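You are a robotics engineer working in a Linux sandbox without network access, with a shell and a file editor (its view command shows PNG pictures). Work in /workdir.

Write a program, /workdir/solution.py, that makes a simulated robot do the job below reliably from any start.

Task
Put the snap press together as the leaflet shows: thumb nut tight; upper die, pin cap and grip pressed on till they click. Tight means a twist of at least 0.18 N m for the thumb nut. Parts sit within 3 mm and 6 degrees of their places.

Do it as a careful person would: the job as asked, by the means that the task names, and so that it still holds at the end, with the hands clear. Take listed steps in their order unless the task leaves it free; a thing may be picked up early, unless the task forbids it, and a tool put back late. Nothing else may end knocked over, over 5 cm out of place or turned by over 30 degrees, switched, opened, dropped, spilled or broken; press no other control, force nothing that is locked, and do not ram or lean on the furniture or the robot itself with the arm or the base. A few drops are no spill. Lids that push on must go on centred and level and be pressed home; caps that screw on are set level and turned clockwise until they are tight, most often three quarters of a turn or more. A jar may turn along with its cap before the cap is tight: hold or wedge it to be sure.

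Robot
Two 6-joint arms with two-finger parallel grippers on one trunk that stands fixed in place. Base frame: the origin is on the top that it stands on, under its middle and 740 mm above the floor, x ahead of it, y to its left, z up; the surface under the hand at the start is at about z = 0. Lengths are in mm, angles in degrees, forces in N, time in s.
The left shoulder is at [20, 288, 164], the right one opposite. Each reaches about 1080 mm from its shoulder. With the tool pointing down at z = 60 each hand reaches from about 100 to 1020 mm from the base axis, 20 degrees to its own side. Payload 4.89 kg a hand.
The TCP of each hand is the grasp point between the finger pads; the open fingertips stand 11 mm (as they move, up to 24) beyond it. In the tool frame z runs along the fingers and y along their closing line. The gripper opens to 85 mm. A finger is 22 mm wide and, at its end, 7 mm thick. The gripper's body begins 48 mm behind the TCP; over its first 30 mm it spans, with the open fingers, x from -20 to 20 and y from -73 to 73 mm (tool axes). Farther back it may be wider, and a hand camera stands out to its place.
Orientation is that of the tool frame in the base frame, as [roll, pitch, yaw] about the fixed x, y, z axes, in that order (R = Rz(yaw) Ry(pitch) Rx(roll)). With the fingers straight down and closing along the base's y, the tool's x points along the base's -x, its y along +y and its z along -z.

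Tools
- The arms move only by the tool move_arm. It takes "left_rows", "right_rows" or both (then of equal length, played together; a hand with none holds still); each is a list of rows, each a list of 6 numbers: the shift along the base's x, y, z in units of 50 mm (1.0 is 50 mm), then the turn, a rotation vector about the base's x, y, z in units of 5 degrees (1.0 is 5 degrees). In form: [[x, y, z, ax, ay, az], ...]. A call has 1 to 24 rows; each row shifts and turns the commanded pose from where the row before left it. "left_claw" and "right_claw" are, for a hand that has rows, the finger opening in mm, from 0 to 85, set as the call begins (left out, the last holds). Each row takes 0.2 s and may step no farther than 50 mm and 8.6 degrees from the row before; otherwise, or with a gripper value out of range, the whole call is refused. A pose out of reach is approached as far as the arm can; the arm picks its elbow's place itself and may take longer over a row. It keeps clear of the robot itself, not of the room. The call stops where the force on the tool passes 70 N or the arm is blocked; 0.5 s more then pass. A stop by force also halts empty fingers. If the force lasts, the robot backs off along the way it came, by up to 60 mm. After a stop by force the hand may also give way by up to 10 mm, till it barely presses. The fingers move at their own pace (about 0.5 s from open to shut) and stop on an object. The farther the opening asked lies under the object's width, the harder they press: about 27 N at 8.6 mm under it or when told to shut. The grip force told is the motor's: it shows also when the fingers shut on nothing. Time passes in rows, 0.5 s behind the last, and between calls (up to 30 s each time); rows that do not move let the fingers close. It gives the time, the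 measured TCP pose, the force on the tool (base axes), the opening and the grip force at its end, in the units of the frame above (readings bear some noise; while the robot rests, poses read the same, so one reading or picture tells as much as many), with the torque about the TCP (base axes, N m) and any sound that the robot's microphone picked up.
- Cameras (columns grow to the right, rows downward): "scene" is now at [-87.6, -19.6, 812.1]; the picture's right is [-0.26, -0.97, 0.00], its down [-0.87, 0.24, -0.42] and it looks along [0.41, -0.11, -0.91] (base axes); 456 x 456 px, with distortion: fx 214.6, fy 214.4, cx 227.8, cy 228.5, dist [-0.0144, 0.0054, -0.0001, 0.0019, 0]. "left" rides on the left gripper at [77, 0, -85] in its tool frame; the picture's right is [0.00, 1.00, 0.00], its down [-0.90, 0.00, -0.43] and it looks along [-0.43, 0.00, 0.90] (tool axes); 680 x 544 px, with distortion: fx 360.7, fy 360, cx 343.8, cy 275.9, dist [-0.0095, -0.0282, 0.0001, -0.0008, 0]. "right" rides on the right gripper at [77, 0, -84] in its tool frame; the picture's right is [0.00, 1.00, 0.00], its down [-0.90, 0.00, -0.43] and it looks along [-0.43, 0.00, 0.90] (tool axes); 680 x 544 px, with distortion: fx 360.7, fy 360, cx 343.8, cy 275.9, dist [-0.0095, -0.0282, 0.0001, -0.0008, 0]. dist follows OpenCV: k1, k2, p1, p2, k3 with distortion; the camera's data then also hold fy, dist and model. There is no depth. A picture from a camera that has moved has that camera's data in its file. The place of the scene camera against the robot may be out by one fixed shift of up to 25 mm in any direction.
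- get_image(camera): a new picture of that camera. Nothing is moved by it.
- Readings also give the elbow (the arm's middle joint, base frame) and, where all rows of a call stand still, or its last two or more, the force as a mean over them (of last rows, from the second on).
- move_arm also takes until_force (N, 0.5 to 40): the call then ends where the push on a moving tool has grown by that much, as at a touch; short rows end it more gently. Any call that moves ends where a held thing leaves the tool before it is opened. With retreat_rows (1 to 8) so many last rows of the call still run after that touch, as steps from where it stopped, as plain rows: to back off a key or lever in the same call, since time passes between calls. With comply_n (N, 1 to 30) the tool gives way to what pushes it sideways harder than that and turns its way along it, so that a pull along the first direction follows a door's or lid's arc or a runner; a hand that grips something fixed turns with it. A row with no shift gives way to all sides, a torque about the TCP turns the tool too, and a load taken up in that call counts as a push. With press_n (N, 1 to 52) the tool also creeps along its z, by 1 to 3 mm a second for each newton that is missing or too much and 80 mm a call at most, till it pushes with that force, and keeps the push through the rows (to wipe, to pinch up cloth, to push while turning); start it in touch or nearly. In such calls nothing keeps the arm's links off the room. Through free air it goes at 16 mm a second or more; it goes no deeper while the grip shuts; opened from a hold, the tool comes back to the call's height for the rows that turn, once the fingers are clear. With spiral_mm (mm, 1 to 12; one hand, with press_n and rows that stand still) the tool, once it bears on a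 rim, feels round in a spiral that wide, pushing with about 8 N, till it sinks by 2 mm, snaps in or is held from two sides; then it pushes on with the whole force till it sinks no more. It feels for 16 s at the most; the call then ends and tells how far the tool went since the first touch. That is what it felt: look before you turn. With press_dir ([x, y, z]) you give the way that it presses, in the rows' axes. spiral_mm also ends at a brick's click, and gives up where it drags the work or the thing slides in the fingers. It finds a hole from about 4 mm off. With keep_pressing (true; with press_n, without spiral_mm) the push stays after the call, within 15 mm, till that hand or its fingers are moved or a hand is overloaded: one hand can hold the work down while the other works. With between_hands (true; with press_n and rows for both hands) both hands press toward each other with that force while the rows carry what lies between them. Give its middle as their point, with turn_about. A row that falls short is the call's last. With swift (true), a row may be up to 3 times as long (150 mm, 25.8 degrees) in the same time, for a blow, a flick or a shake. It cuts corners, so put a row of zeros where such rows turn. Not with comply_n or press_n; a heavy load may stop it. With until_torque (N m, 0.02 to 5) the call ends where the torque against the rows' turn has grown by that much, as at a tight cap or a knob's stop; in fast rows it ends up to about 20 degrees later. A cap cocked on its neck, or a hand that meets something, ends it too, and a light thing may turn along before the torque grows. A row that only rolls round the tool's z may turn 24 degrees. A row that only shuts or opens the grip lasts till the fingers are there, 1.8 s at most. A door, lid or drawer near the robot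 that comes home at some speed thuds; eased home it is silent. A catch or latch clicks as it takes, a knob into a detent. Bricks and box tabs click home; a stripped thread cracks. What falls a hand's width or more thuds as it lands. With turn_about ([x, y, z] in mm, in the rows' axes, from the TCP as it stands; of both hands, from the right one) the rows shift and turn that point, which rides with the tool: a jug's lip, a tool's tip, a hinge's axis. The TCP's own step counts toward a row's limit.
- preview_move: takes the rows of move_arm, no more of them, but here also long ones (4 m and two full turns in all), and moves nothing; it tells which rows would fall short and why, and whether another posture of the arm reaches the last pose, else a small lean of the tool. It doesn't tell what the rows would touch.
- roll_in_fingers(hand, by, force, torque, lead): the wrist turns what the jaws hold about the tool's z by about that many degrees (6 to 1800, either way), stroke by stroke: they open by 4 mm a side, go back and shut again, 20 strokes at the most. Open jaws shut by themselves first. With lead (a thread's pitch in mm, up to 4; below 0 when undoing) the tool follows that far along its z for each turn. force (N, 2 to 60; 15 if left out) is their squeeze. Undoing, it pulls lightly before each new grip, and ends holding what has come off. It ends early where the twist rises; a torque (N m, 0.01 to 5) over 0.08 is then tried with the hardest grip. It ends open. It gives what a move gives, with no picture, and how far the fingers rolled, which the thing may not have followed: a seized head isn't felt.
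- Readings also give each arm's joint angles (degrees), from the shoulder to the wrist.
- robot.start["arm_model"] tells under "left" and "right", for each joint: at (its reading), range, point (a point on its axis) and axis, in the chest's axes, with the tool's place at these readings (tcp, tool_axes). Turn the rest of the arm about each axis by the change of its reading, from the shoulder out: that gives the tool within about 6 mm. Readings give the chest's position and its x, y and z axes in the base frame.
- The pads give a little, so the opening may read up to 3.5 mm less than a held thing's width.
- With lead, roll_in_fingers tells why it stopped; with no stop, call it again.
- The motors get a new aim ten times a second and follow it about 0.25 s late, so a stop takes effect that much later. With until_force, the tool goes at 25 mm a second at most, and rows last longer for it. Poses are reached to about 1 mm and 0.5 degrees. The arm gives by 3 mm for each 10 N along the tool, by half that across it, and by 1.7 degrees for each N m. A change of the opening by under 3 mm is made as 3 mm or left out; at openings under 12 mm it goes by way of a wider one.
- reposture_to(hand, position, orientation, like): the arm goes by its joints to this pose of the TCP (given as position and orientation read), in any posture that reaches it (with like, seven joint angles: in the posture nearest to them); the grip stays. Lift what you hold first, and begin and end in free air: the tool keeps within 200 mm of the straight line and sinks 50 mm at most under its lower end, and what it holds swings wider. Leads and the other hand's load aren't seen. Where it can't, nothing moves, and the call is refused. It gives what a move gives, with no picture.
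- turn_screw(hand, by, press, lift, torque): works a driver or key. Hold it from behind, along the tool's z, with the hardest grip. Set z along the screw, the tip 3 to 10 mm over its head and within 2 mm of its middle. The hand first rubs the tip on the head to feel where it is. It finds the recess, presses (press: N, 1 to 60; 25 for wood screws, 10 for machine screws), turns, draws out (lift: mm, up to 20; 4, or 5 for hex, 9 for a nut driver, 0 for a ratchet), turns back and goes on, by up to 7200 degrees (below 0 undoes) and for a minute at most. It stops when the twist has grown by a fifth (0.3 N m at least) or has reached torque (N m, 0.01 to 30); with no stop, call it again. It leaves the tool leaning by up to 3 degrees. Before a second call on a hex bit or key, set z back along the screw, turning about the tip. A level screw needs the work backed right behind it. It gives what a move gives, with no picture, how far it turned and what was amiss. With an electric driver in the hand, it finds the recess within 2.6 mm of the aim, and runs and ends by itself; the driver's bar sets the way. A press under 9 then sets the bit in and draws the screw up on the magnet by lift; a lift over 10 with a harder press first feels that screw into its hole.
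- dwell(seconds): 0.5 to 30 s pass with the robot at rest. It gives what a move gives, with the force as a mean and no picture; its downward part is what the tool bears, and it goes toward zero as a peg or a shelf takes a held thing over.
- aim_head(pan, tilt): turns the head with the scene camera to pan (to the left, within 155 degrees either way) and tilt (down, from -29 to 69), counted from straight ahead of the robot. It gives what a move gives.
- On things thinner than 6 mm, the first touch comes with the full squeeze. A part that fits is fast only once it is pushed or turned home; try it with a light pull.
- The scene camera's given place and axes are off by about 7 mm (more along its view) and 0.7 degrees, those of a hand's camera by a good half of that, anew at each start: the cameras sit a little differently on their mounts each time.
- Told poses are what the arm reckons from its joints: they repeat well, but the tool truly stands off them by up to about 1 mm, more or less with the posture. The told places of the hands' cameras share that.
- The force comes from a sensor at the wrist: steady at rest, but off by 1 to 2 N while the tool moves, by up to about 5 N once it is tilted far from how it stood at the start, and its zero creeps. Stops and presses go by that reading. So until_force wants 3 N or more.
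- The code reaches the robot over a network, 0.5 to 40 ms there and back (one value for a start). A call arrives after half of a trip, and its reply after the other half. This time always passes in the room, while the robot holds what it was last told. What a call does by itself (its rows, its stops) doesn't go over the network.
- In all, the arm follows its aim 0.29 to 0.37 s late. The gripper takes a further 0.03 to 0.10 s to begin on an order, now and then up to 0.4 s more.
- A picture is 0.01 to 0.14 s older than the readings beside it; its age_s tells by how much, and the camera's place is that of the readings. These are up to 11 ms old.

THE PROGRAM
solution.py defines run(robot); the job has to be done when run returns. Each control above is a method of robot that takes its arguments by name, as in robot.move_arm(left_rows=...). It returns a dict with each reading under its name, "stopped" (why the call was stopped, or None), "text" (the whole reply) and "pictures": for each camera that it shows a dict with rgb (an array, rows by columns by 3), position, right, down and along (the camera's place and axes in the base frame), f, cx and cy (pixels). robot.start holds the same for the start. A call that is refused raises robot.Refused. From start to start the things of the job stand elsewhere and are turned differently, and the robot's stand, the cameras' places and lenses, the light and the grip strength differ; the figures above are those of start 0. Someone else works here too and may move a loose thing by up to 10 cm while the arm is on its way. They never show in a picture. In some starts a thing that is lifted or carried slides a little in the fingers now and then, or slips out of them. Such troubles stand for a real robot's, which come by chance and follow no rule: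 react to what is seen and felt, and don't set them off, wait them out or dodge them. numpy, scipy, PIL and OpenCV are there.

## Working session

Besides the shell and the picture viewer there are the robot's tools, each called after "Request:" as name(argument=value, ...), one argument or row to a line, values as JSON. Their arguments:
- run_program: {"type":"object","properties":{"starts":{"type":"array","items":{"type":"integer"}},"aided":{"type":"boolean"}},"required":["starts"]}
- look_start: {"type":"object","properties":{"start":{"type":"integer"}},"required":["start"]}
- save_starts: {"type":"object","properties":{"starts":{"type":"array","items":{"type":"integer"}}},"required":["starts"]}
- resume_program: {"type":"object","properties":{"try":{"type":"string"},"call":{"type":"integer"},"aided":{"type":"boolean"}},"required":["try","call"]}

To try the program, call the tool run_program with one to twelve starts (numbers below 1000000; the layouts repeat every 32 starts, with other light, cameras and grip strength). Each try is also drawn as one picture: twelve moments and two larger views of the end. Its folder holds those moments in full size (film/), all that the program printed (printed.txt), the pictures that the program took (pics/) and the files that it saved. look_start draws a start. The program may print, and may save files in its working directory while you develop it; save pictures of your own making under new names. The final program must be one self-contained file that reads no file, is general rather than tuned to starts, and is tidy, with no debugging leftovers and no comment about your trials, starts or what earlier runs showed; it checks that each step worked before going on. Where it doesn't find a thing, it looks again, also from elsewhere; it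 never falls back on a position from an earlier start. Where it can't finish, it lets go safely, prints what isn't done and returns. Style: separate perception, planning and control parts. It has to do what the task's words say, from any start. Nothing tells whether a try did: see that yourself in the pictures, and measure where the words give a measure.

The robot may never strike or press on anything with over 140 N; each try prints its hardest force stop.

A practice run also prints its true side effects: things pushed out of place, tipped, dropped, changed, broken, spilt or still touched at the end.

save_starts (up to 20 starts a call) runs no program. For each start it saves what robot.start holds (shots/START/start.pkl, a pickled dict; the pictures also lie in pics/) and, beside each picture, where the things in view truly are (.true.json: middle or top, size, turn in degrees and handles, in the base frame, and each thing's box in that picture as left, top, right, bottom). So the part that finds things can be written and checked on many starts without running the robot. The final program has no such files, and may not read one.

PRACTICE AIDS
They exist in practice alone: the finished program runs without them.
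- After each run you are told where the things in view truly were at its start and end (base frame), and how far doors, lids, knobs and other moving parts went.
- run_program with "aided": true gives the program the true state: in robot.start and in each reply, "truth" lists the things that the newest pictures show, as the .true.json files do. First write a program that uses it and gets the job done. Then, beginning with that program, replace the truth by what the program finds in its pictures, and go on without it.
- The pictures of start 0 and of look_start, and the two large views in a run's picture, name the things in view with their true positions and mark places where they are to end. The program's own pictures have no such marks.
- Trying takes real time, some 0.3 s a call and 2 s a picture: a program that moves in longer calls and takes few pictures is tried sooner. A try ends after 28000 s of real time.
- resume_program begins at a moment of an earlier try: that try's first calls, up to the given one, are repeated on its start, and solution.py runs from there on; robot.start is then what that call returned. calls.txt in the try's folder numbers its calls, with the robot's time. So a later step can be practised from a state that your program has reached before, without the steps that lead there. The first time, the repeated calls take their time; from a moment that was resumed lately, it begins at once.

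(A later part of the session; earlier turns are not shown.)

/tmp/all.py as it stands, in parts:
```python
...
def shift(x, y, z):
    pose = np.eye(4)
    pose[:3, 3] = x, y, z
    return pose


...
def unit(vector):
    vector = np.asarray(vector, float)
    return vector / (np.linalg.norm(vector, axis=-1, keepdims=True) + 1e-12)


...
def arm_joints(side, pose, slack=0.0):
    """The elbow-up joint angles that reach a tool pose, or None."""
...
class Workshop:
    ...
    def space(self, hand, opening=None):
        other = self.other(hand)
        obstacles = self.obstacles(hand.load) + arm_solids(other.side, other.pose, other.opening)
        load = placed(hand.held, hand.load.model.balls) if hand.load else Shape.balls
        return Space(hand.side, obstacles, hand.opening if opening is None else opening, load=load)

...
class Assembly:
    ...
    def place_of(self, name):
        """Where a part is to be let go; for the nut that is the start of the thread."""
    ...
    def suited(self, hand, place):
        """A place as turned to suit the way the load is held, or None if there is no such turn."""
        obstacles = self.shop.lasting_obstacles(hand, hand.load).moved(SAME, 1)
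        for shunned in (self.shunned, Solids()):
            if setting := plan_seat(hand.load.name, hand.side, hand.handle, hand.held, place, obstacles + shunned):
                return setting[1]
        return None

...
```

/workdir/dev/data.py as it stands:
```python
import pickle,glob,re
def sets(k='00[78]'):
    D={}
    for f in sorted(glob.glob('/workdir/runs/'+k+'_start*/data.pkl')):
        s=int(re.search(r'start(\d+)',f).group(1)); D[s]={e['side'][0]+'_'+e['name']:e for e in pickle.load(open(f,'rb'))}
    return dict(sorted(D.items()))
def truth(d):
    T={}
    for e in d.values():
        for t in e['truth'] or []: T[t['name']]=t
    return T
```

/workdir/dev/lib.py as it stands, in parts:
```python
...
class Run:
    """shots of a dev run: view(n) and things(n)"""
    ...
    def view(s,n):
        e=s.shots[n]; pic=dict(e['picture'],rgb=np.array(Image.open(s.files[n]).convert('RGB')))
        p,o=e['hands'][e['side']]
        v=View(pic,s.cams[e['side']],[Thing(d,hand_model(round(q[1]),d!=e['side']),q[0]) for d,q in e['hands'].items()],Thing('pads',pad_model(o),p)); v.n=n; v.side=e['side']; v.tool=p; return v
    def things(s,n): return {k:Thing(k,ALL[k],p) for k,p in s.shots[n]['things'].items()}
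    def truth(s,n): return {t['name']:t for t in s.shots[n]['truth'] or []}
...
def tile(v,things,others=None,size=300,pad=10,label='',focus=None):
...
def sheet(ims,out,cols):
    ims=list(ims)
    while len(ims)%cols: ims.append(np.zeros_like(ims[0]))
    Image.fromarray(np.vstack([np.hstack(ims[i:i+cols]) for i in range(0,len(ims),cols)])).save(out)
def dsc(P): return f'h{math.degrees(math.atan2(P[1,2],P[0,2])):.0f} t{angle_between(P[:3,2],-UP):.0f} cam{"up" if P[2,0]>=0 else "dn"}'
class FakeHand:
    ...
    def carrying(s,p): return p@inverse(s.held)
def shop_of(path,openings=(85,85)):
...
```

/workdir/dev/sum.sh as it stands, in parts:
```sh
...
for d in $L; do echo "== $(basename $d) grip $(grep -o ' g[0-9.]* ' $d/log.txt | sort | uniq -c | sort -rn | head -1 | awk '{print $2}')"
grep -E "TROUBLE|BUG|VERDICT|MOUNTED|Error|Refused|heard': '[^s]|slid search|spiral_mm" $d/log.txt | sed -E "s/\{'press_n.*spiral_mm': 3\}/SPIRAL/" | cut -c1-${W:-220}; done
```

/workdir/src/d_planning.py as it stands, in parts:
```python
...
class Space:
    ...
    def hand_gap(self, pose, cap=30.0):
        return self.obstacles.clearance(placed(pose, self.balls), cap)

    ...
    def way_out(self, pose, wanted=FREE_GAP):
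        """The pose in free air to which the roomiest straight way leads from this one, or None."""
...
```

```bash
cd /workdir && cat > /tmp/t48.py <<'E'
exec(open('/workdir/dev/lib.py').read())
job,shop=shop_of('/workdir/runs/039_start64/state82.pkl'); h=shop.hands['right']
pl=job.suited(h,job.place_of('edge guide')); goal=h.carrying(pl.poised); sp=shop.space(h)
print(dsc(goal),goal[:3,3],sp.hand_gap(goal),sp.hand_gap(h.pose))
end=sp.way_out(goal); print('end',end if end is None else (end[:3,3],sp.hand_gap(end)))
for way in ((0,0,1),(0,-1,0),(0,-2,1),-goal[:3,2],(0,1,0),(1,0,0),(-1,0,0)):
    print(unit(way),[round(sp.hand_gap(shift(*g*unit(way))@goal),1) for g in range(0,120,8)])
print(arm_joints('right',h.pose),arm_joints('right',goal))
E
OMP_NUM_THREADS=1 python3 /tmp/t48.py
```

```text
h180 t30 camdn [ 363.48 -129.37   87.26] 5.177962349441698 26.590344264751415
end (array([ 367.81, -129.39,   89.76]), np.float64(8.502974515616026))
[0. 0. 1.] [np.float64(5.2), np.float64(5.2), np.float64(4.9), np.float64(1.3), np.float64(-6.7), np.float64(-13.6), np.float64(-13.6), np.float64(-13.6), np.float64(-12.0), np.float64(-4.0), np.float64(-3.9), np.float64(-3.9), np.float64(-3.9), np.float64(-3.9), np.float64(-3.9)]
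[ 0. -1.  0.] [np.float64(5.2), np.float64(6.0), np.float64(6.0), np.float64(8.4), np.float64(8.6), np.float64(8.7), np.float64(10.8), np.float64(11.0), np.float64(11.0), np.float64(11.4), np.float64(15.5), np.float64(21.9), np.float64(26.2), np.float64(26.2), np.float64(27.0)]
[ 0.   -0.89  0.45] [np.float64(5.2), np.float64(8.4), np.float64(5.1), np.float64(4.4), np.float64(1.2), np.float64(1.1), np.float64(-0.0), np.float64(0.4), np.float64(3.1), np.float64(8.5), np.float64(5.4), np.float64(5.2), np.float64(12.1), np.float64(19.2), np.float64(26.4)]
[ 0.5  -0.    0.87] [np.float64(5.2), np.float64(9.1), np.float64(10.1), np.float64(4.4), np.float64(-2.5), np.float64(-9.4), np.float64(-13.5), np.float64(-9.8), np.float64(-13.4), np.float64(-10.1), np.float64(-6.7), np.float64(-3.9), np.float64(-3.9), np.float64(-3.9), np.float64(-3.9)]
[0. 1. 0.] [np.float64(5.2), np.float64(2.2), np.float64(-5.8), np.float64(-13.7), np.float64(-13.7), np.float64(-13.6), np.float64(-13.6), np.float64(-14.8), np.float64(-13.9), np.float64(-5.9), np.float64(-5.7), np.float64(-2.4), np.float64(-1.6), np.float64(0.8), np.float64(8.4)]
[1. 0. 0.] [np.float64(5.2), np.float64(6.0), np.float64(6.0), np.float64(7.2), np.float64(8.7), np.float64(2.0), np.float64(-1.1), np.float64(-1.1), np.float64(-1.2), np.float64(-0.9), np.float64(-0.8), np.float64(-0.8), np.float64(-0.5), np.float64(-0.3), np.float64(-0.6)]
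[-1.  0.  0.] [np.float64(5.2), np.float64(-2.3), np.float64(-3.0), np.float64(-11.0), np.float64(-19.0), np.float64(-23.6), np.float64(-21.6), np.float64(-22.3), np.float64(-20.6), np.float64(-19.0), np.float64(-21.1), np.float64(-21.2), np.float64(-20.3), np.float64(-21.1), np.float64(-21.1)]
[-24.74   6.06 142.53 161.82 117.17  63.1 ] [  19.26   12.73  113.9    98.14   80.42 -162.95]
```

```bash
cd /workdir && awk '{n=substr($1,2)+0} n>=329' runs/039_start71/log.txt | grep -v -E "\[move_arm\] \{(\}|'(left|right)_claw)|== state|^.{0,14}\[\"|press \[" | sed -E "s/'stops so far': '1, the hardest at 70 N'//; s/\{'press_n.*spiral_mm': 3\}/SPIRAL/; s/stop=stopped in row 2 .*measured one//" | cut -c1-270 | grep -v "until_force"
```

```text
#329 t598   inspect [0.55, 0.0, 0.58] off [-0.11 -0.27 -0.12] thumb nut c[246.36  23.5   42.41] ax[0. 0. 1.] err[ 0.36 -1.5   0.41] tilt 0
#329 t598 DONE thumb nut
#336 t609   search 0.51 lower die c[390.16 241.08  30.42] ax[ 0. -0.  1.] err[ 1.16 -0.92 -0.58] tilt 0 1s
#344 t620   search 0.70 lower die c[390.12 241.18  30.21] ax[ 0. -0.  1.] err[ 1.12 -0.82 -0.79] tilt 0 1s
#344 t620   plan left w19 to seat tip r7.0 h22.1 pick h140 t60 camup 2s
#347 t627   follow 0.52 d[-0.53 -0.4   0.02] lower die c[389.58 240.77  30.23] ax[0. 0. 1.] err[ 0.58 -1.23 -0.77] tilt 0
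#353 t634   follow 0.47 d[0.04 0.11 0.  ] lower die c[389.62 240.88  30.23] ax[0. 0. 1.] err[ 0.62 -1.12 -0.77] tilt 0
#356 t638   picked lower die opening 18.8 cpu 0s
#368 t658   gauge 0.60 h130 t60 camup views 3 d[-0.17 -0.1  -0.07] r[ 0.02 -0.2   0.04] slack [0. 0. 0.] [-0.04  0.    1.31] [0.56 0.88 1.89] lower die c[326.22   8.77  59.37] ax[-0. -0.  1.] err[ 0.22 -1.23 -0.63] tilt 1 | host [0. 0. 0.]
#372 t665   slide left -0.14 F[ 1.4  0.7 -3. ] off [ 0.48  0.42 -0.14  0.06 -0.14  0.18]
#379 t671   inspect [0.47, 0.56] off [0.08 0.   0.51] lower die c[326.46  10.59  43.81] ax[-0.01 -0.01  1.  ] err[ 0.46 -1.41 -0.19] tilt 0
#379 t671 DONE lower die
#385 t680   search 0.69 guide bushing c[204.36 356.56  11.55] ax[-0.98  0.    0.19] err[ 0.36 -1.44 -1.45] tilt 79 1s
#385 t680   plan left w30.5 to seat tip r2.3 h43.4 pick h131 t32 camup 4s
#388 t690   follow 0.50 d[0.32 0.04 0.43] guide bushing c[204.68 356.6   11.98] ax[-0.98  0.    0.2 ] err[ 0.68 -1.4  -1.02] tilt 79
#393 t695   follow 0.52 d[-0.01  0.08  0.38] guide bushing c[204.66 356.68  12.35] ax[-0.98 -0.    0.2 ] err[ 0.66 -1.32 -0.65] tilt 79
#399 t704   picked guide bushing opening 29.5 cpu 1s
#409 t723   gauge 0.61 h-160 t100 camup views 3 d[-0.62 -0.97 -0.34] r[ 0.53  0.78 -0.28] slack [0. 0. 0.] [-1.13 -0.42 -0.56] [0.02 1.24 1.82] guide bushing c[327.45   9.73 152.74] ax[0.01 0.   1.  ] err[ 0.45 -1.27 -0.26] tilt 1 | host [0. 0. 0.]
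#412 t730   slide left 0.12 F[-1.2 -2.7 -0.2] off [-0.15  0.28  0.12 -0.06  0.14 -0.07]
#418 t734   inspect [0.55, 0.51] off [-0.03 -0.12 -0.07] guide bushing c[326.23   9.84 119.9 ] ax[-0.  0.  1.] err[ 0.23 -1.16 -1.1 ] tilt 0
#418 t734 DONE guide bushing
#426 t743   search 0.56 return spring c[367.4  189.62  13.72] ax[-0.02  0.03  1.  ] err[ 1.4  -1.38  0.72] tilt 0 1s
#426 t743   plan left w20.5 to seat tip r0.0 h8.0 pick h-51 t2 camup 1s
#429 t750   follow 0.47 d[-0.49  0.09 -0.48] return spring c[366.91 189.71  13.24] ax[-0.02 -0.    1.  ] err[ 0.91 -1.29  0.24] tilt 0
#434 t758   follow 0.39 d[-0.36  0.21  0.03] return spring c[366.55 189.91  13.27] ax[-0.01 -0.01  1.  ] err[ 0.55 -1.09  0.27] tilt 0
#438 t763   picked return spring opening 21.2 cpu 0s
#452 t789   slid search 2s [-1.77 -0.29  0.48  0.12  1.79 -0.  ]
#452 t789   gauge 0.55 h5 t0 camdn views 3 d[-1.69 -0.42  0.53] r[0.2  2.34 0.01] slack [0. 0. 0.] [-1.08 -0.12  0.02] [ 2.69  1.56 -0.87] return spring c[327.14   8.73 155.43] ax[ 0.03 -0.03  1.  ] err[ 1.14 -1.27 -0.57] tilt 1 | host [  0.08 -35.32 101.91]
#454 t795   slide left 0.07 F[0.2 0.8 0.4] off [ 0.27  0.08  0.07 -0.24  0.01 -0.28]
#460 t799   inspect [0.45, 0.44] off [ 0.54 -0.28 -0.2 ] return spring c[326.82  10.09 146.67] ax[-0.01 -0.    1.  ] err[ 0.82 -1.91 -0.33] tilt 0
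#460 t799 DONE return spring
#467 t808   search 0.45 ram c[390.08 323.27  52.72] ax[-0. -0.  1.] err[ 1.08 -4.73 -0.28] tilt 174 2s
#473 t816   search 0.45 ram c[389.98 323.41  52.57] ax[-0. -0.  1.] err[ 0.98 -4.59 -0.43] tilt 174 3s
#473 t816   plan left w25 to seat tip r0.0 h76.6 pick h53 t0 camdn 1s
#477 t823   follow 0.41 d[-0.53 -0.04 -0.23] ram c[389.55 323.22  52.49] ax[-0. -0.  1.] err[ 0.55 -4.78 -0.51] tilt 174
#483 t830   follow 0.38 d[-0.01  0.09 -0.01] ram c[389.54 323.31  52.48] ax[-0. -0.  1.] err[ 0.54 -4.69 -0.52] tilt 174
#487 t836   picked ram opening 25.5 cpu 1s
#498 t849   slid search 3s [-0.32 -0.09 -0.62  0.14 -0.16  0.  ]
#498 t849   gauge 0.24 h-85 t1 camdn views 3 d[0. 0. 0.] r[0. 0. 0.] slack [0. 0. 0.] [ 2.9   0.29 -0.24] [ 1.86  0.87 -1.09] ram c[325.59  10.88 210.29] ax[-0.    0.01  1.  ] err[-3.41 -3.12  0.29] tilt 174 | host [  0.02 -35.18 102.04]
#500 t855   slide left 78.93 F[ 0.6 -0.2  0.5] off [-1.05 -0.08 78.93 -0.03  0.21  0.28]
#501 t858    [move_arm] SPIRAL l:p[325.2   9.4 254.2] F[0.5 0.6 1.2] T[0.01 0.03 0.  ] o24.8 g25.4  {'the left tool went since the first touch': [0.3, -1.0, -5.9], }
#502 t860   slide left 72.82 F[ 0.6  0.2 -1.6] off [ 0.15  0.04 72.82 -0.08  0.06 -0.  ]
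#503 t864    [move_arm] SPIRAL l:p[325.8   9.5 228.2] F[0.3 0.3 0.8] T[0.   0.06 0.  ] o24.5 g25.6  {'the left tool went since the first touch': [-0.4, 0.3, -25.5], }
#504 t864   slide left 47.13 F[0.3 0.3 0.5] off [-0.28  0.18 47.12  0.    0.   -0.  ]
#505 t876    [move_arm] SPIRAL l:p[327.1  12.4 178.9] F[-0.3  0.   0.7] T[ 0.07 -0.02  0.01] o24.5 g25.9  {'the left tool went since the first touch': [1.2, 2.8, -49.2], }
#506 t877   slide left -2.14 F[-0.2  0.1  0.8] off [ 0.01 -0.01 -2.14  0.    0.    0.  ]
#512 t882   inspect [0.5, 0.52] off [ 0.46  1.41 -0.34] ram c[326.26  11.54 124.91] ax[ 0.01 -0.01  1.  ] err[ 0.26 -1.46 -0.09] tilt 180
#512 t882 DONE ram
#519 t892   search 0.65 upper die c[271.17 238.88  15.63] ax[-0.  0. -1.] err[ 1.17 -1.12 -0.37] tilt 180 2s
#519 t892   plan left w14 to small board[265.33 228.79  16.45] tip r0.0 h6.2 pick h160 t50 camup 27s
#522 t927   follow 0.60 d[-0.26 -0.04  0.02] upper die c[270.91 238.83  15.65] ax[-0.  0. -1.] err[ 0.91 -1.17 -0.35] tilt 180
#525 t930   follow 0.66 d[-0.14  0.08 -0.04] upper die c[270.77 238.92  15.61] ax[-0.  0. -1.] err[ 0.77 -1.08 -0.39] tilt 180
#528 t934   picked upper die opening 13.2 cpu 1s
#530 t942   slide left -0.93 F[2.5 2.8 0. ] off [ 0.03 -0.38 -0.93  0.2  -0.01  0.11]
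#538 t952   search 0.65 upper die c[270.6  233.42  14.02] ax[0.73 0.68 0.01] err[ 0.6  -0.58 -0.98] tilt 90 2s
#538 t952   plan left w14 to seat tip r2.7 h15.5 pick h43 t41 camup 9s
#543 t972   follow 0.45 d[-0.67 -0.28 -0.21] upper die c[269.93 233.14  13.82] ax[0.72 0.69 0.01] err[-0.07 -0.86 -1.18] tilt 90
#549 t979   follow 0.57 d[ 0.12  0.15 -0.36] upper die c[270.05 233.29  13.46] ax[ 0.72  0.7  -0.  ] err[ 0.05 -0.71 -1.54] tilt 90
#555 t988   picked upper die opening 13.5 cpu 1s
#567 t1014   slid search 2s [ 1.2   0.15  0.82 -0.06  0.01 -0.06]
#567 t1014   gauge 0.45 h-150 t50 camdn views 3 d[1.16 0.35 0.82] r[-0.16 -0.23 -0.11] slack [0. 0. 0.] [-0.27 -0.13 -1.21] [-0.05  0.25  0.94] upper die c[325.87  11.9   68.19] ax[-0.01  0.   -1.  ] err[-1.13 -1.1   0.19] tilt 180 | host [  0.87 -33.92  80.08]
#576 t1032   slide left 0.11 F[-0.9 -2.  -1.6] off [-1.19  0.21 -0.11  0.15 -0.09 -0.21]
#592 t1049   inspect [0.41, 0.0, 0.52] off [-0.82 -0.93 -0.27] upper die c[324.91  10.14  77.89] ax[ 0.01  0.03 -1.  ] err[-1.09 -1.86 -0.11] tilt 180
#592 t1049 DONE upper die
#598 t1059   search 0.70 press lever c[ 413.24 -204.11   28.29] ax[-0.01  0.    1.  ] err[ -1.76  25.89 -11.71] tilt 65 3s
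#598 t1059   plan right w13.8 to seat tip r8.0 h53.1 pick h-2 t1 camup 1s
#602 t1072   follow 0.68 d[ 1.79 -1.33 -0.22] press lever c[ 415.03 -205.44   28.07] ax[-0.  0.  1.] err[  0.03  24.56 -11.93] tilt 65
#605 t1075   follow 0.65 d[-0.12 -0.01 -0.12] press lever c[ 414.91 -205.44   27.94] ax[-0.  0.  1.] err[ -0.09  24.56 -12.06] tilt 65
#608 t1079   picked press lever opening 14.0 cpu 0s
#619 t1096   gauge 0.61 h-70 t0 camup views 3 d[-0.16  0.02 -0.4 ] r[-0.25  0.1   0.1 ] slack [0. 0. 0.] [-0.99  0.22  0.28] [-0.47 -0.31 -0.25] press lever c[318.35  28.57 212.17] ax[0. 0. 1.] err[ -8.65  22.57 -10.83] tilt 65 | host [0. 0. 0.]
#622 t1103   slide left -0.19 F[-0.8 -0.6 -2.3] off [-0.11  0.15 -0.19 -0.06  0.25 -0.27]
#628 t1108   inspect [0.52, 0.68] off [-0.08 -0.11 -0.67] press lever c[318.75  29.5  180.01] ax[0.02 0.   1.  ] err[ -8.25  22.5  -11.99] tilt 65
#628 t1108 DONE press lever
#634 t1117   search 0.63 pivot pin c[ 259.66 -174.56   34.47] ax[-0. -0.  1.] err[-0.34  0.44  0.47] tilt 180 1s
#634 t1117   plan right w19 to seat tip r7.2 h49.0 pick h-180 t40 camup 1s
#637 t1124   follow 0.23 d[ 0.34 -0.53 -0.05] pivot pin c[ 260.   -175.09   34.42] ax[ 0. -0.  1.] err[-0.   -0.09  0.42] tilt 180
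#637 t1124 TROUBLE pivot pin : the pivot pin has been moved @ ['step', 'mount', 'fetch', 'pick'] l:[305.3  78.6 279.5] h-75 t60 camdn o85.2 F[-1.2 -0.6  2.8] r:[ 290.6 -174.9  102. ] h-180 t40 camup o30.0 F[-1.1  0.8  0.2]
#645 t1132   search 0.67 pivot pin c[ 258.37 -177.18   34.69] ax[-0. -0.  1.] err[-1.63 -2.18  0.69] tilt 180 2s
#645 t1132   plan right w19 to seat tip r7.2 h49.0 pick h180 t40 camup 1s
#648 t1138   follow 0.65 d[ 0.11 -0.02 -0.02] pivot pin c[ 258.48 -177.21   34.67] ax[ 0. -0.  1.] err[-1.52 -2.21  0.67] tilt 180
#653 t1144   follow 0.76 d[-0.05 -0.11  0.08] pivot pin c[ 258.42 -177.31   34.75] ax[ 0. -0.  1.] err[-1.58 -2.31  0.75] tilt 180
#656 t1148   picked pivot pin opening 19.2 cpu 0s
#667 t1168   slid search 2s [-0.78 -0.31 -0.09  0.31  0.41  0.32]
#667 t1168   gauge 0.50 h36 t52 camdn views 3 d[-0.66 -0.7   0.02] r[0.28 0.56 0.34] slack [0. 0. 0.] [ 1.62 -0.03  1.05] [-0.6  -0.37  0.37] pivot pin c[260.9   55.14 180.81] ax[-0.94 -0.33  0.01] err[-1.1  -0.86 -1.19] tilt 89 | host [0. 0. 0.]
#671 t1179   slide left 0.01 F[-4.5 -0.2 -1.7] off [-0.04  0.06 -0.51  0.31  0.31  0.04]
#678 t1184   inspect [0.43, 0.66] off [-0.33 -0.28 -1.83] pivot pin c[301.32  70.32 178.09] ax[-0.94 -0.35  0.  ] err[-0.68 -1.68 -1.91] tilt 90
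#678 t1184 DONE pivot pin
#684 t1192   search 0.76 pin cap c[ 248.73 -223.02   14.46] ax[-0. -0.  1.] err[-2.27 -2.02 -0.54] tilt 0 1s
#684 t1192   plan right w20 to seat tip r7.2 h10.0 pick h130 t40 camup 5s
#687 t1200   follow 0.57 d[-0.48  0.06 -0.28] pin cap c[ 248.25 -222.96   14.19] ax[ 0. -0.  1.] err[-2.75 -1.96 -0.81] tilt 0
#690 t1203   follow 0.58 d[-0.04  0.18 -0.24] pin cap c[ 248.21 -222.77   13.95] ax[0. 0. 1.] err[-2.79 -1.77 -1.05] tilt 0
#696 t1211   picked pin cap opening 19.5 cpu 0s
#707 t1232   slid search 2s [-0.36 -0.17 -0.65  0.06 -0.41  0.09]
#707 t1232   gauge 0.45 h168 t66 camdn views 3 d[-0.25 -0.39 -0.67] r[ 0.07 -0.72  0.15] slack [0. 0. 0.] [-0.16 -0.13 -2.96] [ 1.83  1.81 -0.46] pin cap c[337.09  83.28 178.56] ax[ 0.93  0.36 -0.01] err[-0.91 -0.72  0.56] tilt 90 | host [ 24.25  30.15 179.03]
#722 t1275   slide left 0.23 F[-1.5  2.6 -0.2] off [ 0.01  0.61  0.48 -0.02 -0.05  0.04]
#737 t1293   inspect [0.0, 0.54, 0.43] off [-0.03  0.06  0.91] pin cap c[323.36  80.73 181.59] ax[ 0.94  0.35 -0.  ] err[-1.64 -0.27  1.59] tilt 90
#737 t1293 DONE pin cap
#745 t1308   search 0.62 lever grip c[ 314.59 -401.56   10.71] ax[1.   0.06 0.02] err[ 0.59 -0.56 -1.29] tilt 89 2s
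#745 t1308   plan right w23 to seat tip r5.0 h55.1 pick h-176 t29 camdn 2s
#750 t1321   follow 0.66 d[-1.23  1.76  1.2 ] lever grip c[ 313.36 -399.8    11.91] ax[1.   0.06 0.02] err[-0.64  1.2  -0.09] tilt 89
#756 t1329   follow 0.64 d[-0.07  0.36 -0.13] lever grip c[ 313.3  -399.44   11.78] ax[1.   0.06 0.02] err[-0.7   1.56 -0.22] tilt 89
#762 t1337   picked lever grip opening 24.5 cpu 1s
#774 t1362   slid search 2s [ 2.31 -0.27 -1.29  0.24 -0.04  0.34]
#774 t1362   gauge 0.62 h172 t12 camdn views 3 d[ 1.97  0.17 -0.67] r[-0.25  0.25 -0.43] slack [0. 0. 0.] [ 0.41  0.2  -0.44] [ 0.29  0.06 -0.56] lever grip c[ 368.14 -112.43  223.75] ax[ 0.32 -0.85  0.42] err[ 0.14 -1.43 -0.25] tilt 65 | host [  0.34  28.92 180.18]
#784 t1388   slide left 1.48 F[-0.8 -0.4  0.5] off [-0.88 -1.43  1.25 -0.32  0.48  0.04]
#799 t1403   inspect [0.5, 0.69] off [-1.09  2.06  1.39] lever grip c[351.67 -63.66 199.15] ax[ 0.3  -0.85  0.42] err[-0.33 -0.66  0.15] tilt 65
#799 t1403 DONE lever grip
#804 t1414 MOUNTED 11
#805 t1414 end
```

```bash
cd /workdir && cat > /tmp/t49.py <<'E'
exec(open('/workdir/dev/lib.py').read())
R=Run('039_start71'); ns=[n for n in sorted(R.shots) if 628<n<=653]; print([(n,R.shots[n]['side']) for n in ns])
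T=R.things(637); p=T['pivot pin']; T2=R.things(653)
ims=[tile(R.view(n),[p],size=300,pad=25,label=f'{n} first') for n in ns]+[tile(R.view(n),[T2['pivot pin']],size=300,pad=25,label=f'{n} second') for n in ns]
sheet(ims,'/tmp/o.png',len(ns))
for n in ns: v=R.view(n); print(n,v.eye,dsc(v.tool),R.truth(n).get('pivot pin',{}).get('centre'))
E
OMP_NUM_THREADS=1 python3 /tmp/t49.py
```

```text
[(631, 'right'), (634, 'right'), (637, 'right'), (642, 'right'), (645, 'right'), (648, 'right'), (653, 'right')]
631 [ 208.54 -126.87  194.68] h-44 t40 camup [260.0, -175.0, 34.0]
634 [ 339.62 -258.24  166.06] h134 t25 camdn [260.0, -175.0, 34.0]
637 [ 283.79 -176.36  222.88] h-180 t40 camup [260.0, -175.0, 34.0]
642 [ 326.11 -194.67  195.28] h165 t40 camup [260.0, -175.0, 34.0]
645 [ 147.14 -146.16  166.03] h-15 t25 camdn [260.0, -175.0, 34.0]
648 [ 281.45 -178.87  224.57] h180 t40 camup [260.0, -175.0, 34.0]
653 [ 259.05 -179.17  196.97] h180 t40 camup [260.0, -175.0, 34.0]
```

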